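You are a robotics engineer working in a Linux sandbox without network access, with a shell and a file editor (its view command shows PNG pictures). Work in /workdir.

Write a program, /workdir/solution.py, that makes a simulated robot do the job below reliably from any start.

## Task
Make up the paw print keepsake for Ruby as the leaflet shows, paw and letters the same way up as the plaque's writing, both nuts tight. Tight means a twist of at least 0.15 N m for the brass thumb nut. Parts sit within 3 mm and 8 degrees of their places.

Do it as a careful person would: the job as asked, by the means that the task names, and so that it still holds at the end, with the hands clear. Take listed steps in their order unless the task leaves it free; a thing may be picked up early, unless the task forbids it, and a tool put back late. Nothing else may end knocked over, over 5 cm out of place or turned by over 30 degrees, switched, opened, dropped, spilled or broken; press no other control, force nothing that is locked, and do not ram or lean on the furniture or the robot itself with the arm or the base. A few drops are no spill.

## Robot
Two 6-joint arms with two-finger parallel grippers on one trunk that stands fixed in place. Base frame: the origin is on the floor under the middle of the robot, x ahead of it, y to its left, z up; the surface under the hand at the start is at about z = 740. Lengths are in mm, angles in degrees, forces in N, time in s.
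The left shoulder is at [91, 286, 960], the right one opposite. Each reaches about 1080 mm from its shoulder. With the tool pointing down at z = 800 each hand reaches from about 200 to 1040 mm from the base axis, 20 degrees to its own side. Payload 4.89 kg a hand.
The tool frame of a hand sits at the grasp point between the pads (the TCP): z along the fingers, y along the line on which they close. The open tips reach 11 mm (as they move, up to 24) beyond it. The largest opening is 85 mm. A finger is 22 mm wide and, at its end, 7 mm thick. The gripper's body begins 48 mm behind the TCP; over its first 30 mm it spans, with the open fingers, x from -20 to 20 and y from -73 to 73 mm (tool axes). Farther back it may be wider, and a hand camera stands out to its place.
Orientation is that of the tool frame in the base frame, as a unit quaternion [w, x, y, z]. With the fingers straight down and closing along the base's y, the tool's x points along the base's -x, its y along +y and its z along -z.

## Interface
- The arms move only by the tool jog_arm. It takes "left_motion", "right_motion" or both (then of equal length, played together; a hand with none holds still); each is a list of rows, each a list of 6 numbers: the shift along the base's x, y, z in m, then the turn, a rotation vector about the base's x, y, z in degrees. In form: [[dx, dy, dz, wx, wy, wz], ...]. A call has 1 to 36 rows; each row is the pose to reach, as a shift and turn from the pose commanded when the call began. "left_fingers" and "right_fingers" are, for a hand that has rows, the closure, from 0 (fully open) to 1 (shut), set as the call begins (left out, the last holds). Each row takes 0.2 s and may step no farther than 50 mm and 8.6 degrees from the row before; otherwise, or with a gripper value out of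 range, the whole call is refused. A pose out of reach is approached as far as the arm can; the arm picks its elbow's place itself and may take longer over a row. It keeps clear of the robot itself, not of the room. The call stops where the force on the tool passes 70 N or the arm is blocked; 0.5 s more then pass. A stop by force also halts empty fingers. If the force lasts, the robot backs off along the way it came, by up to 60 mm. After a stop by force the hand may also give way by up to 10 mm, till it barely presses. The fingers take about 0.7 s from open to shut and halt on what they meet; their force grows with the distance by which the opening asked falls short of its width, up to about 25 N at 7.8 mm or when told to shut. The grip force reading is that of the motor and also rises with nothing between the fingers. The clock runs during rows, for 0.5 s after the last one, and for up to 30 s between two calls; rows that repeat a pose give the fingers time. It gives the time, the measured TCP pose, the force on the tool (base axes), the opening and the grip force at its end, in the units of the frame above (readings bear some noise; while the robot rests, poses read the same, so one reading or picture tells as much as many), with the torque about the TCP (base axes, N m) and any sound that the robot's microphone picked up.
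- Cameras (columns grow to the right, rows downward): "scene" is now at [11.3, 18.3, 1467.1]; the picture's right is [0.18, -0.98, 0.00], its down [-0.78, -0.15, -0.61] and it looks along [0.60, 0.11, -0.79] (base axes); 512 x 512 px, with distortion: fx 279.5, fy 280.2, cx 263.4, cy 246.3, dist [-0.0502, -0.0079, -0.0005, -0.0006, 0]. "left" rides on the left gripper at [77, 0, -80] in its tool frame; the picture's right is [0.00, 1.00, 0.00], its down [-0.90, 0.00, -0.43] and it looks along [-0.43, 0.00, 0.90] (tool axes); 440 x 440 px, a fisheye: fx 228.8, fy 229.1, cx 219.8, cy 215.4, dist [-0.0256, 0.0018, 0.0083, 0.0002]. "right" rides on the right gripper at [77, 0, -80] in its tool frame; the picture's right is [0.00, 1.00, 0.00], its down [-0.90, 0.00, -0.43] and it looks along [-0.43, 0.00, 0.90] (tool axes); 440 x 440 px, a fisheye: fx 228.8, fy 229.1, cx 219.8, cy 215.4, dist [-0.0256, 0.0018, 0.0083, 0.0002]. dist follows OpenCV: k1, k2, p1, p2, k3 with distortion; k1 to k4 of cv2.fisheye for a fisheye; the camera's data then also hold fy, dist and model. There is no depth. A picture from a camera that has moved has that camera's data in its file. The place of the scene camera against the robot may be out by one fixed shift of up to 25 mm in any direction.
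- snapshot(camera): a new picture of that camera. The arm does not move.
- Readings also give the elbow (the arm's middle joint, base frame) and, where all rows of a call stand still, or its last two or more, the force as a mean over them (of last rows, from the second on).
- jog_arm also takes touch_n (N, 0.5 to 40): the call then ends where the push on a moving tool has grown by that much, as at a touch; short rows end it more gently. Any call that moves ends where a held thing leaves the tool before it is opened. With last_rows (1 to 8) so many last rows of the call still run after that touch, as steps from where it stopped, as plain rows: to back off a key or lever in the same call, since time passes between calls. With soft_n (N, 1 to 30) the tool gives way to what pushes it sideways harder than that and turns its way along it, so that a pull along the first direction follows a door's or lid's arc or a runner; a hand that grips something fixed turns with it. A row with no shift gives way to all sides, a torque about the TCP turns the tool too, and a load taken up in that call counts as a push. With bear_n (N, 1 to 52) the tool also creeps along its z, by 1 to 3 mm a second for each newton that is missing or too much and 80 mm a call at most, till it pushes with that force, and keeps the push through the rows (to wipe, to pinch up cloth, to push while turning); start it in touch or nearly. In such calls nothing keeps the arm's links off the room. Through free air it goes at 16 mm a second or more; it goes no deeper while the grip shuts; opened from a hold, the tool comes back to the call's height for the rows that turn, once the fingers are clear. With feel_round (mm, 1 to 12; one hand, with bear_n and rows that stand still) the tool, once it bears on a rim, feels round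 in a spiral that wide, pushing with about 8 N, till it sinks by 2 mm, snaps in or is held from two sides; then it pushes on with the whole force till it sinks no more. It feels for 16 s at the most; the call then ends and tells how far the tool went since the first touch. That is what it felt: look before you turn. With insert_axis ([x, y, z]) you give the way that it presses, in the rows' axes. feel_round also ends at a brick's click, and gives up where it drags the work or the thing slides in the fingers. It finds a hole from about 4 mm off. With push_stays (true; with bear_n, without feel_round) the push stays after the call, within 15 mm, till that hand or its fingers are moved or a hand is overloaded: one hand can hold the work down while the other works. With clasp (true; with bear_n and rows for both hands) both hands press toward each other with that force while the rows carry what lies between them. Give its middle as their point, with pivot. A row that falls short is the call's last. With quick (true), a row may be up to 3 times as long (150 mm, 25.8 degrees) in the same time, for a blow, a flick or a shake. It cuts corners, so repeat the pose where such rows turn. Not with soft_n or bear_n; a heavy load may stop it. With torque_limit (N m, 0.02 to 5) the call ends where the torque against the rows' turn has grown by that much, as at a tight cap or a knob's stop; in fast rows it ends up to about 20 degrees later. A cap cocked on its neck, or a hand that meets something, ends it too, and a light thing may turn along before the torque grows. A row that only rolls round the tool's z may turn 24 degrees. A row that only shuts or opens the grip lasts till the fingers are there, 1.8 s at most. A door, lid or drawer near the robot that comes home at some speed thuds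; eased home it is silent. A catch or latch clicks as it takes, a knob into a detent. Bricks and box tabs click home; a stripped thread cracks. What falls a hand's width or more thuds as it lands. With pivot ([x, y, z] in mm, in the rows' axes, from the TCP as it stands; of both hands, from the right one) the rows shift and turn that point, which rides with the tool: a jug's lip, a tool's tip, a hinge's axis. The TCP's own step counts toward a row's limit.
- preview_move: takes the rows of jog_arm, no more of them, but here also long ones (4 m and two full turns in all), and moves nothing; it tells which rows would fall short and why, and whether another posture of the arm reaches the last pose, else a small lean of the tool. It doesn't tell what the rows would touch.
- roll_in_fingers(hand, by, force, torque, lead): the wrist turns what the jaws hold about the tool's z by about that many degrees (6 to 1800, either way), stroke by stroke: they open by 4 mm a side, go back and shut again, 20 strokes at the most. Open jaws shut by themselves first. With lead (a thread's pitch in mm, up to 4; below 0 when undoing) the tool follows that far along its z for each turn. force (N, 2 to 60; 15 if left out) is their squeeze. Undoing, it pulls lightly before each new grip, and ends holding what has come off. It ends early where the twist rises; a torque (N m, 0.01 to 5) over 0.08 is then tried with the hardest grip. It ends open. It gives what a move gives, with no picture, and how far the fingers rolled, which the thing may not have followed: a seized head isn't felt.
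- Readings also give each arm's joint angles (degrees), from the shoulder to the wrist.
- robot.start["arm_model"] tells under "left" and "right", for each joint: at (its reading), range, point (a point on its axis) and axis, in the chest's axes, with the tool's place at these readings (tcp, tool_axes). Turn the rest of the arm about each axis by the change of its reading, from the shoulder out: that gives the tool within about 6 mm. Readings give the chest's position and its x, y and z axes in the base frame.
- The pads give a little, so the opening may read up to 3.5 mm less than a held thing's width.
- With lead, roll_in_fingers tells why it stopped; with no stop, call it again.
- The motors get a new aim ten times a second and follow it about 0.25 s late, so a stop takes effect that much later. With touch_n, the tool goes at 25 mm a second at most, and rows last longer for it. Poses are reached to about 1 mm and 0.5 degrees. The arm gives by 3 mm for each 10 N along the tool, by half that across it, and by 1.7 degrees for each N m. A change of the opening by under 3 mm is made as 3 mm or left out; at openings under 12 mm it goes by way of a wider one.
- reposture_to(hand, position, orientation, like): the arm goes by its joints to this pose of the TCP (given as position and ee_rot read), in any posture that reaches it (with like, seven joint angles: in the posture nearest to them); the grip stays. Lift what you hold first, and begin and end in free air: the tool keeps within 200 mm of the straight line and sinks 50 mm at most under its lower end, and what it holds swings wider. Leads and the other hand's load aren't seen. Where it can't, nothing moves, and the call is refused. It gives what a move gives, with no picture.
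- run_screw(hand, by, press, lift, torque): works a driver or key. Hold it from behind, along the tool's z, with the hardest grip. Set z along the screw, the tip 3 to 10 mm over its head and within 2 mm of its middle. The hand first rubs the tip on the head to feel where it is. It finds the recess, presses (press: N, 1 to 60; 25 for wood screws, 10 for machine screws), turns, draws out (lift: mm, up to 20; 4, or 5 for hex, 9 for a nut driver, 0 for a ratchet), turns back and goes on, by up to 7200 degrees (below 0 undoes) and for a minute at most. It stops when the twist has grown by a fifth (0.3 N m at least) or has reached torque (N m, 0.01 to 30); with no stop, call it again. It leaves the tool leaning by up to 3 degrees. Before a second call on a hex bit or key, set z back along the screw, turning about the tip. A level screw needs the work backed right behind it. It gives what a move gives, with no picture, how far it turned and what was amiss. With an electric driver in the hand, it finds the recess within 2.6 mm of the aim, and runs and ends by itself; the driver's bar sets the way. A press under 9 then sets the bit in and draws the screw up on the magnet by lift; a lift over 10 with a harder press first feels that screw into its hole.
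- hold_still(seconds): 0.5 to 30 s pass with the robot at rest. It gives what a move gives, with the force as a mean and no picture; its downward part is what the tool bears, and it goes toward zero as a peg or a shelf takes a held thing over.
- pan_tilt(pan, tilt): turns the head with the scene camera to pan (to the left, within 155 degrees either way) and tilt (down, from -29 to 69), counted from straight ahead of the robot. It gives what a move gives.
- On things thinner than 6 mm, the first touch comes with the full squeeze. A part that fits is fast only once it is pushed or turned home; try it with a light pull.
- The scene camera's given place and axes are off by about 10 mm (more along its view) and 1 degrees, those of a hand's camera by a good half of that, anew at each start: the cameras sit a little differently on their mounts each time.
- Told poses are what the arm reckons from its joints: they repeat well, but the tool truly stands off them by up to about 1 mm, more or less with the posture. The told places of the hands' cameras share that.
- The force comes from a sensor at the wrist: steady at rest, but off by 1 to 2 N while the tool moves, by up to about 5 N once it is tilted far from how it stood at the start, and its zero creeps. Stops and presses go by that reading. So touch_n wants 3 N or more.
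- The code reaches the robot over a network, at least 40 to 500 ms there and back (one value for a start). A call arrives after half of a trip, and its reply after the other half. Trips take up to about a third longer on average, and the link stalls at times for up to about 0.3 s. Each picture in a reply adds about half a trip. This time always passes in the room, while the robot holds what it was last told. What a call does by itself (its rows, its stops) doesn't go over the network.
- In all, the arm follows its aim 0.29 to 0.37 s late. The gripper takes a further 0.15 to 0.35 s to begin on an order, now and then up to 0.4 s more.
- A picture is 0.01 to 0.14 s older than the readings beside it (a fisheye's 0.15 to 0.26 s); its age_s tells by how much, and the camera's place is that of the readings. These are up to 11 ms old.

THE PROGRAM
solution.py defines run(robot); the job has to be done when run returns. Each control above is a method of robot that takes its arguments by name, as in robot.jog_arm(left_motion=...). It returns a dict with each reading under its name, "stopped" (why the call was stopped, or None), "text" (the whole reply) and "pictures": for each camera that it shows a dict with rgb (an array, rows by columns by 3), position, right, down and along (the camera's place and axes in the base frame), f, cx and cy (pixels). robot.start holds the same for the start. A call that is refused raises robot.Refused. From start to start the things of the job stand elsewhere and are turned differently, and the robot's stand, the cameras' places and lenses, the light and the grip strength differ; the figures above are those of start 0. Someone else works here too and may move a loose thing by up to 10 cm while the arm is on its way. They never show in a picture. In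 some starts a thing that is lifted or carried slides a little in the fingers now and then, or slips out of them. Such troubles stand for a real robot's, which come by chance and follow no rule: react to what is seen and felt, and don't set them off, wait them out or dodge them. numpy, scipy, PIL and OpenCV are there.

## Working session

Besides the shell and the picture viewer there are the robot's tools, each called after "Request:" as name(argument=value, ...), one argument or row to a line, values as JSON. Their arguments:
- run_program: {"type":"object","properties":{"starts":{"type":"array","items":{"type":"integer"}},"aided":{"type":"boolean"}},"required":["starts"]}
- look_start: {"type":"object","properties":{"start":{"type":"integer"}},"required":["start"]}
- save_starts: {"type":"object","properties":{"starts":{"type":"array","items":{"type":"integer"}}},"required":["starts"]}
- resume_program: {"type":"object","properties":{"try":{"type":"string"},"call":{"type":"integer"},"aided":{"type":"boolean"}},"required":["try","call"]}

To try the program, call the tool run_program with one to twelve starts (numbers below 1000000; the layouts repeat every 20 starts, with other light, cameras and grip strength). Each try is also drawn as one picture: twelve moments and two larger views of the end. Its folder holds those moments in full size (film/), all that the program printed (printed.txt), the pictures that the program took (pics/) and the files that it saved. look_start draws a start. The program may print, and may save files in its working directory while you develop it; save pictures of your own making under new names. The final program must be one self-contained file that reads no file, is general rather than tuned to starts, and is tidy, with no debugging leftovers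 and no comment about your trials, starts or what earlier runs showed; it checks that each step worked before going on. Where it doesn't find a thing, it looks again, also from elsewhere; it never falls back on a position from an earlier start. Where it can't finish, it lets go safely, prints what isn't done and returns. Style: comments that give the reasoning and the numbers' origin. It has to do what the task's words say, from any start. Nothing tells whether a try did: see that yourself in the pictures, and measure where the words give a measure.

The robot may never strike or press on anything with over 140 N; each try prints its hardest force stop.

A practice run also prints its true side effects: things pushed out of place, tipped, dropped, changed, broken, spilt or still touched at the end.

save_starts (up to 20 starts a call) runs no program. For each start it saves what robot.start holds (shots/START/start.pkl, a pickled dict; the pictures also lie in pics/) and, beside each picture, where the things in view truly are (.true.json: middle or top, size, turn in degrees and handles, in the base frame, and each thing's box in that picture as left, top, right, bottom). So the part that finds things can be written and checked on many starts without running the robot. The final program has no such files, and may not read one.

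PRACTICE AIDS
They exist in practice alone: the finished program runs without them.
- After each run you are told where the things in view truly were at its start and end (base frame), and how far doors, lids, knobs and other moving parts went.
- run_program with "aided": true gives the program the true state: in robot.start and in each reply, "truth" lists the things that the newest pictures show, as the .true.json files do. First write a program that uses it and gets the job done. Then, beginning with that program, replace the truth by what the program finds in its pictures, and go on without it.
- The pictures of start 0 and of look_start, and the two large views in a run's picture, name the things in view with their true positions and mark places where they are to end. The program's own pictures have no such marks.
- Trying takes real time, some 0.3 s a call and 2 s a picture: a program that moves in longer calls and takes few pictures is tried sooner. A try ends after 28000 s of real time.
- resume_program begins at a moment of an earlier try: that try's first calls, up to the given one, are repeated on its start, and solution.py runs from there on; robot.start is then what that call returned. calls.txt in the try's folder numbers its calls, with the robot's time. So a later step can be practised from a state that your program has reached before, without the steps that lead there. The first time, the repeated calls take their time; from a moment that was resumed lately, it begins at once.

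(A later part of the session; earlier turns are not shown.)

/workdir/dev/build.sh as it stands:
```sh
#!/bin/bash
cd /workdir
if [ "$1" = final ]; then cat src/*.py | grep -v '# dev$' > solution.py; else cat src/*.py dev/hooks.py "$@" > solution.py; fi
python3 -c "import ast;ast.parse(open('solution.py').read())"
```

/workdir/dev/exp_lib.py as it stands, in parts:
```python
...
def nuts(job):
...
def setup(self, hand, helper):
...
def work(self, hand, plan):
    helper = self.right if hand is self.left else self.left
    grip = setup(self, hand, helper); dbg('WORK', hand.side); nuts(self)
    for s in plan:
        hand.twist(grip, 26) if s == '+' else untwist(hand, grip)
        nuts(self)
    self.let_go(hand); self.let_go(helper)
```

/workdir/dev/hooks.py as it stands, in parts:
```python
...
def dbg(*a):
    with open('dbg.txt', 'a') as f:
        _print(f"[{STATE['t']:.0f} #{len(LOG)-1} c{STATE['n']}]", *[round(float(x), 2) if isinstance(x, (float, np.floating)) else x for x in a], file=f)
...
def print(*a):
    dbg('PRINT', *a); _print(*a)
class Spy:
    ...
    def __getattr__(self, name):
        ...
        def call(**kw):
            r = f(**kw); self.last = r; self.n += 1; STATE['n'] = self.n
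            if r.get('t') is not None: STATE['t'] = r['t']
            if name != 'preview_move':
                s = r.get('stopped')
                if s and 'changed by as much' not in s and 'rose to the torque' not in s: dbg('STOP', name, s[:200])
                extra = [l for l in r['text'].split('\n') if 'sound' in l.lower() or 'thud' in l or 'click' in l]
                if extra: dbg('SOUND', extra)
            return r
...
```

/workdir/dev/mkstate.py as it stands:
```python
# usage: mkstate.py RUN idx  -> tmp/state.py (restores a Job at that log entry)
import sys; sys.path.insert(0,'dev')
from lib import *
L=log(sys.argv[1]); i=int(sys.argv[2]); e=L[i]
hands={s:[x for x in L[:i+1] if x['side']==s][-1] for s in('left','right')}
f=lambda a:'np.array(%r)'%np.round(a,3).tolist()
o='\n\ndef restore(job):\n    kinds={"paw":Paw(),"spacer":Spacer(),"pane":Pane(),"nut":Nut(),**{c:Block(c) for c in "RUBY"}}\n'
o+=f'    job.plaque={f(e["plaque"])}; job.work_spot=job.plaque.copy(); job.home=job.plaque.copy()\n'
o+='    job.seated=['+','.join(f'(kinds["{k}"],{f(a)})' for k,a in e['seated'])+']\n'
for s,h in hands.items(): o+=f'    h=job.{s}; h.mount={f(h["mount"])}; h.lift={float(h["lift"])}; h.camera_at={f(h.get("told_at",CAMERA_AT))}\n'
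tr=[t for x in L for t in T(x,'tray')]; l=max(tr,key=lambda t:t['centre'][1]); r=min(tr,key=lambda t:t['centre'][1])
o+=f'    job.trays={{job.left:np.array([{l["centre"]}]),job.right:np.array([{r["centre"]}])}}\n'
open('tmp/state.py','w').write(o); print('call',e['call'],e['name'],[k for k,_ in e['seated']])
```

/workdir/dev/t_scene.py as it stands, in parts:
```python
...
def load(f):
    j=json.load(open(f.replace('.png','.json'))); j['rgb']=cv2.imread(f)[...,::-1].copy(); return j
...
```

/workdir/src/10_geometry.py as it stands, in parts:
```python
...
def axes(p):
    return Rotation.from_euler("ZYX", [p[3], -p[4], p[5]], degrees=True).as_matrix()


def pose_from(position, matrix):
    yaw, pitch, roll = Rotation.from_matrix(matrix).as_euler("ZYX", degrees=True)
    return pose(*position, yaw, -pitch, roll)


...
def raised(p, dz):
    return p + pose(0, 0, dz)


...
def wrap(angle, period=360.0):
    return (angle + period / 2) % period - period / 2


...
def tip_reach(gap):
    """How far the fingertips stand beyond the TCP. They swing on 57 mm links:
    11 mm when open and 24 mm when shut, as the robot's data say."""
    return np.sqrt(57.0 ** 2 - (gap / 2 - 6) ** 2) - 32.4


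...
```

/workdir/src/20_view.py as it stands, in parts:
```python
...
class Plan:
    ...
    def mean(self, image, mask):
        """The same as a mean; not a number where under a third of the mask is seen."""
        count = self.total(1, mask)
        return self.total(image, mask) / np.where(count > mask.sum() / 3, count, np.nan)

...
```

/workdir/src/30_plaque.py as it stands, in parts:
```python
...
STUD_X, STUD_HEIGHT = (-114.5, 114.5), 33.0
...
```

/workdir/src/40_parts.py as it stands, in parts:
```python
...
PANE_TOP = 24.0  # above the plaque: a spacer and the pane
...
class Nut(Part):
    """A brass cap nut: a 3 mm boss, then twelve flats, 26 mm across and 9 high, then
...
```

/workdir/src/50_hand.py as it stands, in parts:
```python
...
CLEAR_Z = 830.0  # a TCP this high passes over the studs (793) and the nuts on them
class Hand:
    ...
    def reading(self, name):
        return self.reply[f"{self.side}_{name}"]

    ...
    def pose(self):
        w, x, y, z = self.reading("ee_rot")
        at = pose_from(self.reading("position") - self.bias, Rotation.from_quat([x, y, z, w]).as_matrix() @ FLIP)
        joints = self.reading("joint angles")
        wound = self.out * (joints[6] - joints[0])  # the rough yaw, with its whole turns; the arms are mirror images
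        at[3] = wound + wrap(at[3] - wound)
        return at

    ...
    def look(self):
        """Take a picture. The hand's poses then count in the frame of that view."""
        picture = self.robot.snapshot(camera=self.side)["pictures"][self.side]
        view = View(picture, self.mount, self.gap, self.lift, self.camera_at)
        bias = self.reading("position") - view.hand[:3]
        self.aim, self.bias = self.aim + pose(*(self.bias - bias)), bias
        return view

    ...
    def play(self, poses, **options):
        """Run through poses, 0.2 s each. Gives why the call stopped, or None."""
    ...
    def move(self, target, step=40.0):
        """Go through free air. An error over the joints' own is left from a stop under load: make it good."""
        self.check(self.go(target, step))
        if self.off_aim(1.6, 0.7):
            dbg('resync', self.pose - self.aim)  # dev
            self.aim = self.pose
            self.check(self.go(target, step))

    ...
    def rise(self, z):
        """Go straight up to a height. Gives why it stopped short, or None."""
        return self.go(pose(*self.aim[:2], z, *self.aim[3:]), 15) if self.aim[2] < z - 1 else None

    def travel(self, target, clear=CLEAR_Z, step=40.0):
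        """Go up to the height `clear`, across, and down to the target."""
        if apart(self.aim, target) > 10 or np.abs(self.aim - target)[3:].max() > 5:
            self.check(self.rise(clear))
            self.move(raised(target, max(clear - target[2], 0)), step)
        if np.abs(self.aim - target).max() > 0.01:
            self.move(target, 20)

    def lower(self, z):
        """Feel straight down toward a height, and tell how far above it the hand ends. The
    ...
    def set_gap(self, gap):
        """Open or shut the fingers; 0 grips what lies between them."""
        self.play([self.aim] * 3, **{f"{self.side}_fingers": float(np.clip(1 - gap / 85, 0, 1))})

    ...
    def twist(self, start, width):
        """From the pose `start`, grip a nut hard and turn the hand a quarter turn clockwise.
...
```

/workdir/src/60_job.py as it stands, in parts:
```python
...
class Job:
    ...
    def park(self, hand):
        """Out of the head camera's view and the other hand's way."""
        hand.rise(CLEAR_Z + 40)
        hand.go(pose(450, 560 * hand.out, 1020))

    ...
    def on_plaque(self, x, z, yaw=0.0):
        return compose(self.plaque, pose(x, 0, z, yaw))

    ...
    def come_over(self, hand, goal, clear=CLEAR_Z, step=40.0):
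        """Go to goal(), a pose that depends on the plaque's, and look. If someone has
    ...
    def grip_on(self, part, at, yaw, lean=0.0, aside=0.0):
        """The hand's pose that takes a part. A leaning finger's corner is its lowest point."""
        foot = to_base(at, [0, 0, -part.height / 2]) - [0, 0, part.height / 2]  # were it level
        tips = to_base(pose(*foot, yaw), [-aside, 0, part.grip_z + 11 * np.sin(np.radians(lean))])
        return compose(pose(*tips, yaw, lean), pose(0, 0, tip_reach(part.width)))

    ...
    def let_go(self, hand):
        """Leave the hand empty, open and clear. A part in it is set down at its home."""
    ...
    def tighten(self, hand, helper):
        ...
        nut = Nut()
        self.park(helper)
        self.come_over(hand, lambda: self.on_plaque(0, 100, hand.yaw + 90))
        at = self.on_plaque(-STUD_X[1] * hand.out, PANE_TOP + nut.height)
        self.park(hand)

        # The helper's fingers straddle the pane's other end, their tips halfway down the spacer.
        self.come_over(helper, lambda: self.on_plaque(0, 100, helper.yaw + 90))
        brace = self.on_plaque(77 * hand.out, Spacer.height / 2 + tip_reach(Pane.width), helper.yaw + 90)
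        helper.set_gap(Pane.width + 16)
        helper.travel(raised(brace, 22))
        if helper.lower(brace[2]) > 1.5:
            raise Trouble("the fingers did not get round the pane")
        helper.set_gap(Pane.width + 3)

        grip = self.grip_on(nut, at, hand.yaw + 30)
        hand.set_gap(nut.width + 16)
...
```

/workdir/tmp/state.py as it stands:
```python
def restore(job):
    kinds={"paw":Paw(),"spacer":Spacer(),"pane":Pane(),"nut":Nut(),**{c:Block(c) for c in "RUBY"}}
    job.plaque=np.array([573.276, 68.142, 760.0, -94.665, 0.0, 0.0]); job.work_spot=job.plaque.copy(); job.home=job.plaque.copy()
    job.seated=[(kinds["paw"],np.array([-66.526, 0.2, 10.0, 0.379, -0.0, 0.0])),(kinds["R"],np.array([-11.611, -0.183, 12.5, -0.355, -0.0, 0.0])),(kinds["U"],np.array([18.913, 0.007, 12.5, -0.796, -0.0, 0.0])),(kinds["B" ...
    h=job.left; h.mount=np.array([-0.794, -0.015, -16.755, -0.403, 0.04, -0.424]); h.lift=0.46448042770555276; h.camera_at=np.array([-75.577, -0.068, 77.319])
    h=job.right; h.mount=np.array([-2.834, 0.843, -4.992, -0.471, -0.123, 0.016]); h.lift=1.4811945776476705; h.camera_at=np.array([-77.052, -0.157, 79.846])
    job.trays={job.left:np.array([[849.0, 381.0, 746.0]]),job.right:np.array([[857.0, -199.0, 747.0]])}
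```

```bash
cd /workdir; python3 - <<'EOF'
import sys,pickle
L=pickle.load(open('/workdir/runs/045_start349/log.pkl','rb'))
print([t for t in L[-1]['truth'] if any(k in t['name'] for k in('thumb','pane','spacer'))])
EOF
grep -h SOUND runs/*/dbg.txt | cut -d' ' -f4- | sort | uniq -c | head
cat > dev/exp_a.py <<'EOF'
def fast(hand, grip, step):
    hand.move(grip); hand.set_gap(0)
    hand.play([grip - pose(0, 0, 0, a) for a in np.arange(step, 91, step)])
    t = hand.reading('torque')[2]; hand.set_gap(42); dbg('twist fast', step, t)

def gather(self):
    restore(self); self.left.look(); self.right.look()
    work(self, self.right, '+++')
    hand, helper = self.left, self.right
    grip = setup(self, hand, helper); nuts(self)
    for step in (22.5, 22.5, 5, 5):
        fast(hand, grip, step); nuts(self)
    for k in range(2):
        hand.move(grip)
        r = hand.reply = self.robot.roll_in_fingers(hand='left', by=360, force=60, torque=0.6, lead=0.5); hand.aim = hand.pose
        dbg('screw', r['fingers rolled'], r['stopped']); nuts(self)
    hand.twist(grip, 26); nuts(self)
    # press on the pane
    self.let_go(helper); helper.set_gap(0)
    p = self.on_plaque(5, PANE_TOP + tip_reach(0), helper.yaw + 90)
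    helper.travel(raised(p, 15)); helper.lower(p[2] - 1)
    helper.play([helper.aim] * 10, bear_n=50, push_stays=True); dbg('STATE press', helper.reading('force')); nuts(self)
    for k in range(3):
        hand.twist(grip, 26); nuts(self); dbg('STATE press', helper.reading('force'))
    helper.aim = helper.pose; helper.rise(helper.aim[2] + 15); nuts(self)
    hand.twist(grip, 26); nuts(self)
    self.let_go(hand); self.let_go(helper)
Job.run = gather
EOF
sed -i 's|Spacer.height / 2 + tip_reach(Pane.width)|12.5 + tip_reach(Pane.width)|' dev/exp_lib.py
dev/build.sh tmp/state.py dev/exp_lib.py dev/exp_a.py
```

```text
[{'name': 'acrylic pane', 'centre': [571.0, 69.0, 780.0], 'size': [256.0, 58.0, 8.0], 'yaw': -96.0, 'tilt': 0, 'foot_top_z': [776.0, 784.0]}, {'name': 'spacer sleeve', 'centre': [559.0, -44.0, 768.0], 'size': [16.0, 16.0, 16.0], 'yaw': 104.0, 'tilt': 0, 'foot_top_z': [760.0, 776.0]}, {'name': 'spacer sleeve', 'centre': [583.0, 183.0, 768.0], 'size': [16.0, 16.0, 16.0], 'yaw': -94.0, 'tilt': 0, 'foot_top_z': [760.0, 776.0]}, {'name': 'brass thumb nut', 'centre': [559.0, -44.0, 791.0], 'size': [27.0, 27.0, 14.0], 'yaw': 16.0, 'tilt': 0, 'foot_top_z': [784.0, 798.0]}, {'name': 'brass thumb nut', 'centre': [584.0, 183.0, 791.0], 'size': [27.0, 27.0, 14.0], 'yaw': 54.0, 'tilt': 0, 'foot_top_z': [784.0, 798.0]}]
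      1 SOUND ['heard: thud']
```

Request:
resume_program(
  try="042_start349",
  call=403,
  aided=true,
)

```text
start 349: the program ran to its end; ended at 1317 s after 157 calls; force stops 0; side effects: none; picture: runs/046_start349/film.png
truly, at the start (base frame, mm): oak plaque middle [826.0, 123.0, 767.0], turned 37.0 degrees; paw cast middle [903.0, 423.0, 752.0], turned -88.0 degrees; red letter block middle [792.0, 319.0, 753.0], turned -80.0 degrees; yellow letter block middle [792.0, 441.0, 753.0], turned -94.0 degrees; green letter block middle [901.0, 325.0, 753.0], turned -98.0 degrees; blue letter block middle [819.0, 380.0, 753.0], turned -83.0 degrees; acrylic pane middle [919.0, -198.0, 758.0], turned -89.0 degrees; spacer sleeve middle [810.0, -105.0, 752.0], turned -89.0 degrees; spacer sleeve middle [812.0, -165.0, 752.0], turned -89.0 degrees; brass thumb nut middle [813.0, -230.0, 751.0], turned -89.0 degrees; brass thumb nut middle [815.0, -292.0, 751.0], turned -89.0 degrees; keepsake parts tray middle [857.0, -199.0, 747.0], turned -89.0 degrees; keepsake parts tray middle [849.0, 381.0, 746.0], turned -88.0 degrees
truly, at the end (base frame, mm): oak plaque middle [574.0, 37.0, 767.0], turned -101.0 degrees; paw cast middle [587.0, 102.0, 761.0], turned -99.0 degrees; red letter block middle [576.0, 49.0, 762.0], turned -102.0 degrees; yellow letter block middle [571.0, 18.0, 762.0], turned -100.0 degrees; green letter block middle [564.0, -12.0, 762.0], turned -100.0 degrees; blue letter block middle [558.0, -43.0, 762.0], turned -101.0 degrees; acrylic pane middle [574.0, 37.0, 780.0], turned -101.0 degrees; spacer sleeve middle [553.0, -75.0, 768.0], turned 99.0 degrees; spacer sleeve middle [595.0, 150.0, 768.0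], turned -100.0 degrees; brass thumb nut middle [552.0, -75.0, 791.0], turned -129.0 degrees; brass thumb nut middle [595.0, 149.0, 791.0], turned 135.0 degrees; teal t-shirt middle [684.0, 696.0, 786.0], its own corners (two of the hem, then the upper outer ends) [[641.0, 597.0, 742.0], [660.0, 630.0, 741.0], [724.0, 599.0, 770.0], [710.0, 600.0, 744.0]], the middle of its top edge [706.0, 755.0, 819.0], 13% lying open
Not finished: the fingers missed the thumb nut.
```

```bash
cd /workdir; grep -E "STATE|twist|screw|PRINT|STOP|WORK|SOUND" $(ls -d runs/046*)/dbg.txt | cut -d' ' -f4- | cut -c1-150
```

```text
WORK right
STATE [('left', 1, 784.0), ('right', -5, 784.0)] [776.0, 784.0] -94.0 paw [0.0] [[760.0, 776.0], [760.0, 776.0]]
twist [11, 18, 28, 16, 5, 25, 1, 3, 3, 2, 4, 6, 1, 8, 8, 9, 9, 4] 0.0
STATE [('left', 1, 784.0), ('right', 69, 784.0)] [776.0, 784.0] -95.0 paw [0.0] [[760.0, 776.0], [760.0, 776.0]]
twist [7, 5, 7, 8, 9, 8, 9, 8, 9, 10, 9, 9, 11, 12, 12, 20, 15, 11] 0.01
STATE [('left', 1, 784.0), ('right', 158, 783.0)] [775.0, 784.0] -95.0 paw [0.0] [[760.0, 776.0], [760.0, 776.0]]
twist [15, 11, 19, 16, 18, 17, 21, 20, 20, 21, 49, 44, 28, 24, 14, 21, 34, 41] -0.01
STATE [('left', 0, 784.0), ('right', 210, 783.0)] [775.0, 784.0] -96.0 paw [1.0] [[759.0, 775.0], [760.0, 776.0]]
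STATE [('left', 0, 784.0), ('right', 210, 784.0)] [776.0, 784.0] -96.0 paw [1.0] [[760.0, 776.0], [760.0, 776.0]]
twist fast 22.5 0.25
STATE [('left', 38, 784.0), ('right', 210, 784.0)] [776.0, 784.0] -96.0 paw [0.0] [[760.0, 776.0], [760.0, 776.0]]
twist fast 22.5 0.28
STATE [('left', 60, 784.0), ('right', 210, 784.0)] [776.0, 784.0] -96.0 paw [0.0] [[760.0, 776.0], [760.0, 776.0]]
twist fast 5 0.12
STATE [('left', 76, 784.0), ('right', 209, 784.0)] [776.0, 784.0] -97.0 paw [1.0] [[760.0, 776.0], [760.0, 776.0]]
twist fast 5 0.3
STATE [('left', 93, 784.0), ('right', 209, 784.0)] [776.0, 784.0] -97.0 paw [1.0] [[760.0, 776.0], [760.0, 776.0]]
STOP roll_in_fingers the grip shut on nothing
screw 197.0 the grip shut on nothing
STATE [] [776.0, 784.0] -101.0 paw [2.0] [[760.0, 776.0], [760.0, 776.0]]
STOP roll_in_fingers the jaws are shut, and hold nothing
screw 0.0 the jaws are shut, and hold nothing
STATE [] [776.0, 784.0] -101.0 paw [2.0] []
PRINT Not finished: the fingers missed the thumb nut.
```

```bash
cd /workdir; sed -i "s/'sound' in l.lower() or 'thud' in l or 'click' in l/'heard' in l.lower() or 'thud' in l or 'click' in l/" dev/hooks.py; cat > dev/exp_a.py <<'EOF'
def gather(self):
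    restore(self); self.left.look(); self.right.look()
    work(self, self.right, '+')
    hand, helper = self.left, self.right
    grip = setup(self, hand, helper); nuts(self)
    self.let_go(helper); helper.set_gap(0)
    p = self.on_plaque(-5, PANE_TOP + tip_reach(0), helper.yaw + 90)
    helper.travel(raised(p, 15)); helper.lower(p[2] - 1)
    helper.play([helper.aim] * 15, bear_n=50, push_stays=True); dbg('STATE press', helper.reading('force')); nuts(self)
    for k in range(2):
        hand.twist(grip, 26); nuts(self); dbg('STATE press', hand.reply['right_force'])
    helper.aim = helper.pose; helper.rise(helper.aim[2] + 15); nuts(self)
    self.let_go(hand); self.let_go(helper)
    work(self, self.right, '--')
    work(self, self.left, '++')
    work(self, self.right, '++')
Job.run = gather
EOF
dev/build.sh tmp/state.py dev/exp_lib.py dev/exp_a.py
```

```text
(no output)
```

Request:
resume_program(
  try="042_start349",
  call=403,
  aided=true,
)

```text
start 349: the program ran to its end; ended at 1575 s after 348 calls; force stops 0; side effects: none; picture: runs/047_start349/film.png
truly, at the start (base frame, mm): oak plaque middle [826.0, 123.0, 767.0], turned 37.0 degrees; paw cast middle [903.0, 423.0, 752.0], turned -88.0 degrees; red letter block middle [792.0, 319.0, 753.0], turned -80.0 degrees; yellow letter block middle [792.0, 441.0, 753.0], turned -94.0 degrees; green letter block middle [901.0, 325.0, 753.0], turned -98.0 degrees; blue letter block middle [819.0, 380.0, 753.0], turned -83.0 degrees; acrylic pane middle [919.0, -198.0, 758.0], turned -89.0 degrees; spacer sleeve middle [810.0, -105.0, 752.0], turned -89.0 degrees; spacer sleeve middle [812.0, -165.0, 752.0], turned -89.0 degrees; brass thumb nut middle [813.0, -230.0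, 751.0], turned -89.0 degrees; brass thumb nut middle [815.0, -292.0, 751.0], turned -89.0 degrees; keepsake parts tray middle [857.0, -199.0, 747.0], turned -89.0 degrees; keepsake parts tray middle [849.0, 381.0, 746.0], turned -88.0 degrees
truly, at the end (base frame, mm): oak plaque middle [573.0, 68.0, 767.0], turned -97.0 degrees; paw cast middle [580.0, 134.0, 761.0], turned -93.0 degrees; red letter block middle [574.0, 81.0, 762.0], turned -97.0 degrees; yellow letter block middle [571.0, 50.0, 762.0], turned -97.0 degrees; green letter block middle [567.0, 18.0, 762.0], turned -96.0 degrees; blue letter block middle [564.0, -13.0, 762.0], turned -97.0 degrees; acrylic pane middle [573.0, 68.0, 780.0], turned -96.0 degrees; spacer sleeve middle [561.0, -45.0, 768.0], turned 101.0 degrees; spacer sleeve middle [586.0, 182.0, 768.0], turned -95.0 degrees; brass thumb nut middle [560.0, -45.0, 791.0], turned 39.0 degrees; brass thumb nut middle [586.0, 181.0, 791.0], turned 54.0 degrees; teal t-shirt middle [684.0, 696.0, 786.0], its own corners (two of the hem, then the upper outer ends) [[641.0, 597.0, 742.0], [660.0, 630.0, 741.0], [724.0, 599.0, 770.0], [710.0, 600.0, 744.0]], the middle of its top edge [706.0, 755.0, 819.0], 13% lying open
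The keepsake is made up and both nuts are tight.
```

```bash
cd /workdir; grep -E "STATE|twist|screw|PRINT|STOP|WORK|SOUND" $(ls -d runs/047*)/dbg.txt | cut -d' ' -f4- | cut -c1-150
```

```text
WORK right
STATE [('left', 1, 784.0), ('right', -5, 784.0)] [776.0, 784.0] -94.0 paw [0.0] [[760.0, 776.0], [760.0, 776.0]]
twist [9, 21, 26, 19, 4, 22, 2, 1, 2, -2, 4, 7, 3, 5, 2, 6, 6, 6] 0.01
STATE [('left', 0, 784.0), ('right', 69, 784.0)] [776.0, 784.0] -95.0 paw [0.0] [[760.0, 776.0], [760.0, 776.0]]
STATE [('left', 0, 784.0), ('right', 69, 784.0)] [776.0, 784.0] -95.0 paw [1.0] [[760.0, 776.0], [760.0, 776.0]]
STATE press [-10.7, -7.9, 49.2]
STATE [('left', 0, 784.0), ('right', 69, 784.0)] [776.0, 784.0] -95.0 paw [1.0] [[760.0, 776.0], [760.0, 776.0]]
twist [3, 2, 3, 0, 1, 2, 3, 14, 5, 3, 4, 4, 4, 27, 28, 19, 8, 18] 0.03
STATE [('left', 71, 784.0), ('right', 69, 784.0)] [776.0, 784.0] -95.0 paw [1.0] [[760.0, 776.0], [760.0, 776.0]]
STATE press [-6.3, -3.2, 47.7]
twist [2, 4, 4, 4, 9, 7, 9, 9, 8, 39, 39, 33, 19, 11, 10, 27, 10, 11] 0.04
STATE [('left', 127, 784.0), ('right', 69, 784.0)] [776.0, 784.0] -95.0 paw [1.0] [[760.0, 776.0], [760.0, 776.0]]
STATE press [-5.0, -0.1, 49.0]
STATE [('left', 127, 784.0), ('right', 69, 784.0)] [776.0, 784.0] -95.0 paw [1.0] [[760.0, 776.0], [760.0, 776.0]]
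WORK right
STATE [('left', 127, 784.0), ('right', 69, 784.0)] [776.0, 784.0] -95.0 paw [1.0] [[760.0, 776.0], [760.0, 776.0]]
untwist [-4, -4, -4, -5, -4, -14, -27, -21, -28, -22, -19, -24, -18, -11, -19, -22, -23, -19]
STATE [('left', 127, 784.0), ('right', 13, 784.0)] [776.0, 784.0] -95.0 paw [-1.0] [[760.0, 776.0], [760.0, 776.0]]
untwist [-17, -12, -1, -5, -1, -3, -3, -4, -2, -2, -1, -3, -3, -1, -1, 0, -1, -2]
STATE [('left', 126, 784.0), ('right', -78, 784.0)] [776.0, 784.0] -95.0 paw [-1.0] [[760.0, 776.0], [760.0, 776.0]]
WORK left
STATE [('left', 126, 784.0), ('right', -78, 784.0)] [776.0, 784.0] -95.0 paw [-1.0] [[760.0, 776.0], [760.0, 776.0]]
twist [17, 16, 15, 15, 18, 20, 16, 18, 19, 19, 19, 20, 18, 21, 23, 17, 49, 43] 0.02
STATE [('left', 210, 783.0), ('right', -77, 784.0)] [775.0, 784.0] -95.0 paw [-1.0] [[760.0, 776.0], [759.0, 775.0]]
twist [32, 24, 13, 22, 50, 43, 34, 23, 14, 26, 50, 43, 34, 25, 15, 21, 50, 42] 0.02
STATE [('left', 210, 783.0), ('right', -78, 784.0)] [775.0, 784.0] -96.0 paw [-1.0] [[760.0, 776.0], [759.0, 775.0]]
WORK right
STATE [('left', 210, 784.0), ('right', -78, 784.0)] [776.0, 784.0] -96.0 paw [-1.0] [[760.0, 776.0], [760.0, 776.0]]
twist [5, 4, 3, 4, 4, 1, 4, 3, 4, 3, 2, 2, 3, 3, 7, 10, 15, 28] -0.01
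STATE [('left', 210, 784.0), ('right', 9, 784.0)] [776.0, 784.0] -96.0 paw [-1.0] [[760.0, 776.0], [760.0, 776.0]]
twist [23, 26, 25, 26, 29, 19, 30, 29, 21, 3, 26, 21, 27, 29, 20, 23, 5, 13] -0.01
STATE [('left', 209, 784.0), ('right', 44, 784.0)] [776.0, 784.0] -97.0 paw [4.0] [[760.0, 776.0], [760.0, 776.0]]
PRINT The keepsake is made up and both nuts are tight.
```

```bash
cd /workdir; python3 dev/mkstate.py 042_start353 98; cat >> dev/exp_lib.py <<'EOF'

def press(self, helper, force, x=0.0):
    helper.set_gap(0)
    p = self.on_plaque(x, PANE_TOP + tip_reach(0), helper.yaw + 90)
    helper.travel(raised(p, 15)); helper.lower(p[2] - 1)
    helper.play([helper.aim] * 15, bear_n=force, push_stays=True); dbg('STATE press', helper.reading('force'))

def setup2(self, hand, helper, force):
    nut = Nut()
    self.park(helper)
    self.come_over(hand, lambda: self.on_plaque(0, 100, hand.yaw + 90))
    at = self.on_plaque(-STUD_X[1] * hand.out, PANE_TOP + nut.height)
    self.park(hand)
    self.come_over(helper, lambda: self.on_plaque(0, 100, helper.yaw + 90))
    press(self, helper, force, 5 * hand.out)
    grip = self.grip_on(nut, at, hand.yaw + 30)
    hand.set_gap(nut.width + 16); hand.travel(raised(grip, 35), CLEAR_Z + 40); hand.move(raised(grip, 14), 20); hand.lower(grip[2])
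    return grip

def probe(self, hand, grip, shift=(0, 0, 0), moment=(0, 0), steps=12, sign=1):
    """shift in the plaque's frame with +x = inward; moment = turn about the plaque's (inward, across) axes"""
    R = axes(self.plaque) @ np.diag([hand.out, hand.out, 1])
    start = grip if sign > 0 else grip - pose(0, 0, 0, 90)
    hand.move(start); zero = hand.reading('torque')[2]; f0 = np.array(hand.reading('force')); tw = []; fs = []
    hand.set_gap(0)
    for k in range(steps + 1):
        p = start - pose(0, 0, 0, 5 * k * sign)
        p = pose_from(p[:3] + R @ shift, Rotation.from_rotvec(R @ [*moment, 0], degrees=True).as_matrix() @ axes(p))
        p[3] = start[3] + wrap(p[3] - start[3])
        hand.play([p] * 2); tw.append(hand.reading('torque')[2] - zero); fs.append((hand.reading('force') - f0) @ R)
    hand.set_gap(42)
    dbg('twist', sign, shift, moment, np.round(np.array(tw) * 100).astype(int).tolist(), 'F', np.round(np.mean(fs, 0), 1)); nuts(self)
EOF
cat > dev/exp_a.py <<'EOF'
def gather(self):
    restore(self); self.left.look(); self.right.look()
    hand, helper = self.left, self.right
    grip = setup2(self, hand, helper, 50); nuts(self)
    for k in range(3): probe(self, hand, grip, steps=12)
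    for shift in ((4, 0, 0), (-4, 0, 0), (0, 4, 0), (0, -4, 0), (0, 0, 3), (0, 0, -2)): probe(self, hand, grip, shift)
    for moment in ((0, 3), (0, -3)): probe(self, hand, grip, moment=moment)
    helper.aim = helper.pose
    self.let_go(hand); self.let_go(helper)
Job.run = gather
EOF
dev/build.sh tmp/state.py dev/exp_lib.py dev/exp_a.py
```

```text
call 657 come_over ['paw', 'R', 'U', 'B', 'Y', 'spacer', 'spacer', 'pane', 'nut', 'nut']
```

Request:
resume_program(
  try="042_start353",
  call=653,
  aided=true,
)

```text
start 353: the program ran to its end; ended at 2010 s after 228 calls; force stops 0; side effects: none; picture: runs/048_start353/film.png
truly, at the start (base frame, mm): oak plaque middle [884.0, 10.0, 767.0], turned 119.0 degrees; paw cast middle [905.0, 320.0, 752.0], turned -90.0 degrees; red letter block middle [790.0, 220.0, 753.0], turned -82.0 degrees; yellow letter block middle [795.0, 342.0, 753.0], turned -96.0 degrees; green letter block middle [900.0, 222.0, 753.0], turned -100.0 degrees; blue letter block middle [820.0, 280.0, 753.0], turned -85.0 degrees; acrylic pane middle [907.0, -330.0, 758.0], turned -99.0 degrees; spacer sleeve middle [816.0, -220.0, 752.0], turned -99.0 degrees; spacer sleeve middle [807.0, -279.0, 752.0], turned -99.0 degrees; brass thumb nut middle [797.0, -344.0, 751.0], turned -99.0 degrees; brass thumb nut middle [788.0, -405.0, 751.0], turned -99.0 degrees; keepsake parts tray middle [846.0, -321.0, 747.0], turned -99.0 degrees
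truly, at the end (base frame, mm): oak plaque middle [522.0, -16.0, 767.0], turned -97.0 degrees; paw cast middle [530.0, 49.0, 761.0], turned -96.0 degrees; red letter block middle [523.0, -5.0, 762.0], turned -97.0 degrees; yellow letter block middle [519.0, -36.0, 762.0], turned -97.0 degrees; green letter block middle [515.0, -67.0, 762.0], turned -97.0 degrees; blue letter block middle [511.0, -97.0, 762.0], turned -97.0 degrees; acrylic pane middle [522.0, -16.0, 780.0], turned -97.0 degrees; spacer sleeve middle [508.0, -130.0, 768.0], turned 71.0 degrees; spacer sleeve middle [536.0, 96.0, 768.0], turned -106.0 degrees; brass thumb nut middle [508.0, -130.0, 791.0], turned -137.0 degrees; brass thumb nut middle [536.0, 97.0, 791.0], turned -145.0 degrees; teal t-shirt middle [684.0, 596.0, 786.0], its own corners (two of the hem, then the upper outer ends) [[641.0, 497.0, 742.0], [660.0, 530.0, 741.0], [724.0, 499.0, 770.0], [710.0, 500.0, 744.0]], the middle of its top edge [706.0, 655.0, 819.0], 13% lying open
The keepsake is made up and both nuts are tight.
```

```bash
cd /workdir; grep -E "STATE|twist|screw|PRINT|STOP|WORK|SOUND" $(ls -d runs/048*)/dbg.txt | cut -d' ' -f4- | sed 's/\[\[7.*//' | cut -c1-150
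```

```text
STATE press [-11.0, -7.6, 51.7]
STATE [('left', 2, 784.0), ('right', 39, 783.0)] [775.0, 784.0] -98.0 paw [1.0] 
twist 1 (0, 0, 0) (0, 0) [0, 0, 0, -1, 0, 0, 0, -1, 19, 15, 11, 6, 1] F [-1.3  2.7  0.9]
STATE [('left', 43, 784.0), ('right', 39, 783.0)] [775.0, 784.0] -98.0 paw [1.0] 
twist 1 (0, 0, 0) (0, 0) [-1, 4, 19, 16, 16, 9, 7, -4, 18, 22, 17, 11, 5] F [-2.6  2.2  0.7]
STATE [('left', 45, 784.0), ('right', 39, 783.0)] [775.0, 784.0] -98.0 paw [1.0] 
twist 1 (0, 0, 0) (0, 0) [0, 1, 16, 21, 18, 12, 7, -3, 19, 22, 18, 13, 7] F [-2.3  2.9  0. ]
STATE [('left', 47, 784.0), ('right', 40, 783.0)] [775.0, 784.0] -97.0 paw [0.0] 
twist 1 (4, 0, 0) (0, 0) [-3, -3, 13, 16, 13, 8, 6, -3, 15, 17, 17, 14, 12] F [-4.4  2.7 -0.6]
STATE [('left', 47, 784.0), ('right', 40, 783.0)] [775.0, 784.0] -97.0 paw [0.0] 
twist 1 (-4, 0, 0) (0, 0) [0, 2, 13, 20, 18, 10, 7, -1, 19, 23, 17, 13, 2] F [0.8 3.2 0.6]
STATE [('left', 47, 784.0), ('right', 40, 783.0)] [775.0, 784.0] -97.0 paw [0.0] 
twist 1 (0, 4, 0) (0, 0) [-2, -2, 18, 21, 18, 13, 11, 3, 18, 26, 17, 14, 11] F [ 0.3 -5.   0.1]
STATE [('left', 47, 784.0), ('right', 39, 783.0)] [775.0, 784.0] -98.0 paw [1.0] 
twist 1 (0, -4, 0) (0, 0) [0, 0, 15, 23, 16, 14, 9, -1, 14, 22, 14, 11, 6] F [-3.8  7.8  0.2]
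STATE [('left', 47, 784.0), ('right', 39, 783.0)] [775.0, 784.0] -97.0 paw [1.0] 
twist 1 (0, 0, 3) (0, 0) [-4, -3, 11, 23, 13, 12, 6, 0, 13, 22, 16, 11, 6] F [-1.3 -0.1 -1.8]
STATE [('left', 48, 784.0), ('right', 40, 783.0)] [775.0, 784.0] -97.0 paw [1.0] 
twist 1 (0, 0, -2) (0, 0) [1, -3, 14, 24, 16, 11, 9, 1, 15, 23, 17, 14, 3] F [-1.8  1.3  1.7]
STATE [('left', 48, 784.0), ('right', 40, 783.0)] [775.0, 784.0] -97.0 paw [1.0] 
twist 1 (0, 0, 0) (0, 3) [-2, 3, 11, 19, 17, 14, -1, 2, 13, 26, 12, 13, 6] F [-2.   1.9 -0.5]
STATE [('left', 48, 784.0), ('right', 40, 783.0)] [775.0, 784.0] -97.0 paw [1.0] 
twist 1 (0, 0, 0) (0, -3) [-4, 3, 6, 22, 17, 12, 6, 0, 12, 22, 8, 13, 6] F [-1.2  1.2  0.7]
STATE [('left', 49, 784.0), ('right', 40, 783.0)] [775.0, 784.0] -97.0 paw [1.0] 
PRINT The keepsake is made up and both nuts are tight.
```

```bash
cd /workdir; python3 - <<'EOF'
import glob,re,numpy as np
out={}
for f in glob.glob('runs/0[1-4]*/dbg.txt'):
    key=None
    for l in open(f):
        m=re.search(r'located (\w+)',l)
        if m: key=m.group(1)
        m=re.search(r'\] (lowered|felt) \[([^\]]*)\]',l)
        if m:
            v=np.array(m.group(2).split(),float)
            if len(v)>2 and v[2]>1.6: out.setdefault((key,m.group(1)),[]).append(round(v[2],1))
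for k,v in out.items(): print(k,sorted(v))
EOF
```

```text
('spacer', 'lowered') [np.float64(10.5), np.float64(10.8), np.float64(10.8), np.float64(10.9), np.float64(20.8), np.float64(20.9), np.float64(21.4), np.float64(21.5), np.float64(21.5), np.float64(21.5), np.float64(21.6), np.float64(21.6), np.float64(21.6), np.float64(21.7), np.float64(21.7), np.float64(21.8), np.float64(21.9), np.float64(22.0), np.float64(22.0), np.float64(22.0), np.float64(22.0), np.float64(22.0), np.float64(22.0), np.float64(22.1), np.float64(22.1), np.float64(22.2), np.float64(22.2), np.float64(22.2), np.float64(22.2), np.float64(22.3), np.float64(22.4), np.float64(22.4), np.float64(22.4), np.float64(22.5), np.float64(22.5), np.float64(22.7), np.float64(22.7), np.float64(22.7), np.float64(22.9), np.float64(33.3), np.float64(33.7), np.float64(33.8)]
('paw', 'lowered') [np.float64(1.8)]
('R', 'lowered') [np.float64(1.8)]
('Y', 'lowered') [np.float64(1.6), np.float64(3.3)]
('pane', 'lowered') [np.float64(1.6), np.float64(1.9), np.float64(2.9), np.float64(4.9), np.float64(5.2), np.float64(5.6), np.float64(6.2)]
('nut', 'lowered') [np.float64(3.3), np.float64(3.5)]
('spacer', 'felt') [np.float64(6.3), np.float64(10.1), np.float64(10.2), np.float64(10.3), np.float64(10.4), np.float64(10.6), np.float64(10.7), np.float64(10.8), np.float64(10.8), np.float64(21.8), np.float64(22.4)]
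('B', 'lowered') [np.float64(7.4)]
('B', 'felt') [np.float64(2.0)]
('pane', 'felt') [np.float64(6.1), np.float64(6.4)]
```

```bash
cd /workdir; ls; ls src dev; wc -l src/*.py; cat dev/build.sh; cat dev/ed.py
```

```text
dev
pics
runs
shots
solution.py
src
start0
tmp
dev:
base.py
bias.py
build.sh
cam.py
drop.py
e1.py
e10.py
e11.py
e12.py
e13.py
e14.py
e15.py
e2.py
e3.py
e4.py
e5.py
e6.py
e7.py
e8.py
e9.py
ed.py
exp_a.py
exp_bare.py
exp_lib.py
exp_twist.py
exp_twist2.py
hooks.py
lib.py
mkstate.py
mont.py
mounts.py
nasty.py
nasty2.py
nutyaw.py
pics.py
reach.py
sum.sh
t1.py
t10.py
t11.py
t12.py
t13.py
t14.py
t15.py
t16.py
t17.py
t18.py
t19.py
t2.py
t20.py
t21.py
t22.py
t23.py
t24.py
t25.py
t26.py
t27.py
t28.py
t29.py
t3.py
t30.py
t31.py
t32.py
t33.py
t34.py
t349.py
t35.py
t36.py
t37.py
t4.py
t5.py
t6.py
t7.py
t8.py
t9.py
t_cal.py
t_drop.py
t_drop2.py
t_drop3.py
t_loc.py
t_pane.py
t_pane2.py
t_pane3.py
t_scene.py
t_scene2.py
t_scene3.py
t_slide.py
t_slide2.py
t_track.py
tbias.py

src:
10_geometry.py
20_view.py
30_plaque.py
40_parts.py
50_hand.py
60_job.py
   79 src/10_geometry.py
  250 src/20_view.py
  136 src/30_plaque.py
  372 src/40_parts.py
  172 src/50_hand.py
  486 src/60_job.py
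 1495 total
#!/bin/bash
cd /workdir
if [ "$1" = final ]; then cat src/*.py | grep -v '# dev$' > solution.py; else cat src/*.py dev/hooks.py "$@" > solution.py; fi
python3 -c "import ast;ast.parse(open('solution.py').read())"
def sub(f,a,b,n=1):
    s=open(f).read(); assert a in s,(f,a); open(f,'w').write(s.replace(a,b) if n==0 else s.replace(a,b,n))
def between(f,a,b,new):
    s=open(f).read(); i=s.index(a); j=s.index(b,i) if b else len(s); open(f,'w').write(s[:i]+new+s[j:])
G,V,Q,P,H,J=['/workdir/src/'+f for f in ('10_geometry.py','20_view.py','30_plaque.py','40_parts.py','50_hand.py','60_job.py')]
```

```bash
cd /workdir; cat src/50_hand.py
```

```text
# ---------------------------------------------------------------------------
# A hand
# ---------------------------------------------------------------------------

CLEAR_Z = 830.0  # a TCP this high passes over the studs (793) and the nuts on them


class Hand:
    """One arm with its gripper and camera. Its poses are in the frame of the
    camera's told places, so that what it sees and where it goes share one error."""

    def __init__(self, robot, side):
        self.robot, self.side, self.reply = robot, side, robot.start
        self.out = 1 if side == "left" else -1  # the sign of y on its own side
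        self.yaw = -90.0 * self.out  # its working yaw keeps the camera off the other hand
        self.mount, self.lift, self.camera_at = np.zeros(6), 0.0, CAMERA_AT  # see View
        self.bias = np.zeros(3)  # the position reading less the place that the camera tells
        self.aim = self.pose  # the commanded pose, from which a call's rows count
        self.part = self.held = None  # what it carries, and that part's pose in the hand's frame
        self.dither = np.random.default_rng(0)

    def reading(self, name):
        return self.reply[f"{self.side}_{name}"]

    @property
    def gap(self):
        return self.reading("finger_gap")

    @property
    def pose(self):
        w, x, y, z = self.reading("ee_rot")
        at = pose_from(self.reading("position") - self.bias, Rotation.from_quat([x, y, z, w]).as_matrix() @ FLIP)
        joints = self.reading("joint angles")
        wound = self.out * (joints[6] - joints[0])  # the rough yaw, with its whole turns; the arms are mirror images
        at[3] = wound + wrap(at[3] - wound)
        return at

    @property
    def holds(self):
        return self.part is not None and -self.part.give < self.gap - self.part.width < 1.5

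    def look(self):
        """Take a picture. The hand's poses then count in the frame of that view."""
        picture = self.robot.snapshot(camera=self.side)["pictures"][self.side]
        view = View(picture, self.mount, self.gap, self.lift, self.camera_at)
        bias = self.reading("position") - view.hand[:3]
        self.aim, self.bias = self.aim + pose(*(self.bias - bias)), bias
        return view

    def motion(self, poses):
        turns = [Rotation.from_matrix(axes(p) @ axes(self.aim).T).as_rotvec(degrees=True) for p in poses]
        return {f"{self.side}_motion": [[float(v) for v in (*(p[:3] - self.aim[:3]) / 1000, *turn)]
                                        for p, turn in zip(poses, turns)]}

    def reaches(self, target):
        poses = [self.aim + share * (target - self.aim) for share in (0.25, 0.5, 0.75, 1)]
        return "every row is in reach" in self.robot.preview_move(**self.motion(poses))["text"]

    def within_reach(self, target):
        """The pose, drawn in to where an upright tool reaches: 890 mm from the arm's first axis."""
        root = np.array([60.0, 420.0 * self.out])
        return pose(*(root + (target[:2] - root) * min(1, 890 / apart(target, root))), *target[2:])

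    def play(self, poses, **options):
        """Run through poses, 0.2 s each. Gives why the call stopped, or None."""
        self.reply = self.robot.jog_arm(**self.motion(poses), **options)
        self.aim, stopped = poses[-1].copy(), self.reply["stopped"]
        if not stopped and self.off_aim(8, 4):
            dbg('short', self.side, len(poses), 'aim', self.aim, 'pose', self.pose, self.reading('joint angles'), self.reply['text'][:300].replace(chr(10), '|'))  # dev
            stopped = "kept short of its aim"
        if stopped:
            self.aim = self.pose
        return stopped

    def off_aim(self, mm, degrees):
        return np.any(np.abs(self.pose - self.aim) > [mm] * 3 + [degrees] * 3)

    def go(self, target, step=40.0, **options):
        """Move straight to a pose, by `step` mm or 7 degrees a row at the most, easing
        in and out. Yaw runs through 0, never round the back, where the wrist ends.
        Gives why it stopped short, or None."""
        start, way = self.aim, target - self.aim
        count = int(np.ceil(max(np.linalg.norm(way[:3]) / step, np.linalg.norm(way[3:]) / 7, 0.01)))
        pace = np.ones(1) if count == 1 else np.r_[0.4, np.ones(count - 1), 0.6, 0.25]
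        # The arm lags by 0.4 s and a picture by 0.3 s more: two rows at rest see to both.
        poses = [start + share * way for share in np.cumsum(pace) / pace.sum()] + [target] * 2
        for i in range(0, len(poses), 24):  # 24 rows stay under half a turn
            stopped = self.play(poses[i:i + 24], **options)
            if stopped:
                return stopped
        return None

    def move(self, target, step=40.0):
        """Go through free air. An error over the joints' own is left from a stop under load: make it good."""
        self.check(self.go(target, step))
        if self.off_aim(1.6, 0.7):
            dbg('resync', self.pose - self.aim)  # dev
            self.aim = self.pose
            self.check(self.go(target, step))

    def check(self, stopped):
        if stopped:
            raise Trouble(f"the {self.side} hand was {stopped}")

    def rise(self, z):
        """Go straight up to a height. Gives why it stopped short, or None."""
        return self.go(pose(*self.aim[:2], z, *self.aim[3:]), 15) if self.aim[2] < z - 1 else None

    def travel(self, target, clear=CLEAR_Z, step=40.0):
        """Go up to the height `clear`, across, and down to the target."""
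        if apart(self.aim, target) > 10 or np.abs(self.aim - target)[3:].max() > 5:
            self.check(self.rise(clear))
            self.move(raised(target, max(clear - target[2], 0)), step)
        if np.abs(self.aim - target).max() > 0.01:
            self.move(target, 20)

    def lower(self, z):
        """Feel straight down toward a height, and tell how far above it the hand ends. The
        force reading jumps by a few N on the way, so a touch counts once the hand gains no more."""
        target = pose(*self.aim[:2], z, *self.aim[3:])
        for _ in range(8):
            before = self.pose[2]
            if not self.go(target, 2.5, touch_n=5) or before - self.pose[2] < 0.7 or self.pose[2] < z + 1.5:
                break
        return self.pose[2] - z

    def feel(self):
        """Press lightly and feel round for the seat that the held part is resting beside."""
        self.play([self.aim] * 3, bear_n=6, feel_round=3, insert_axis=[0, 0, -1])
        self.aim = self.pose

    def settle(self, target, points):
        """Come to a pose so that `points` in the hand's frame stand as exactly as can be.
        The joints move in steps of about 1 mm at the tool, so the hand takes new runs at it,
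        each with a slightly other lean, till one ends near enough."""
        self.move(target, 10)
        for run in range(12):
            if np.linalg.norm((to_base(self.pose, points) - to_base(target, points))[:, :2], axis=1).max() < 0.25 + 0.03 * run:
                break
            self.aim = self.aim + 0.3 * (self.pose - self.aim)  # the true command drifts from ours
            trial = target + pose(0, 0, 0, *self.dither.uniform(-0.2, 0.2, 3))
            self.play([raised(trial, 2), trial, trial])

    def set_gap(self, gap):
        """Open or shut the fingers; 0 grips what lies between them."""
        self.play([self.aim] * 3, **{f"{self.side}_fingers": float(np.clip(1 - gap / 85, 0, 1))})

    def screw(self, start, by, torque):
        """From the pose `start`, turn a nut clockwise along its thread (M6: 1 mm a turn).
        Tells whether the twist rose to `torque`. The fingers end open."""
        self.move(start)
        self.reply = self.robot.roll_in_fingers(hand=self.side, by=by, force=15, torque=torque, lead=1.0)
        self.aim = self.pose
        dbg('screw', by, torque, self.pose - start, self.reply['fingers rolled'], self.gap, self.reply['stopped'])  # dev
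        return "rose to the torque" in (self.reply["stopped"] or "")

    def twist(self, start, width):
        """From the pose `start`, grip a nut hard and turn the hand a quarter turn clockwise.
        Gives the twist (N m) at every 5 degrees. The fingers end open."""
        self.move(start)
        zero, twists = self.reading("torque")[2], []
        self.set_gap(0)
        if abs(self.gap - width) > 3:
            raise Trouble("the fingers missed the thumb nut")
        for turn in range(5, 95, 5):
            self.check(self.play([start - pose(0, 0, 0, turn)] * 2))
            twists.append(self.reading("torque")[2] - zero)
        self.set_gap(width + 16)
        dbg('twist', np.round(np.array(twists) * 100).astype(int).tolist(), zero)  # dev
        return np.array(twists)
```

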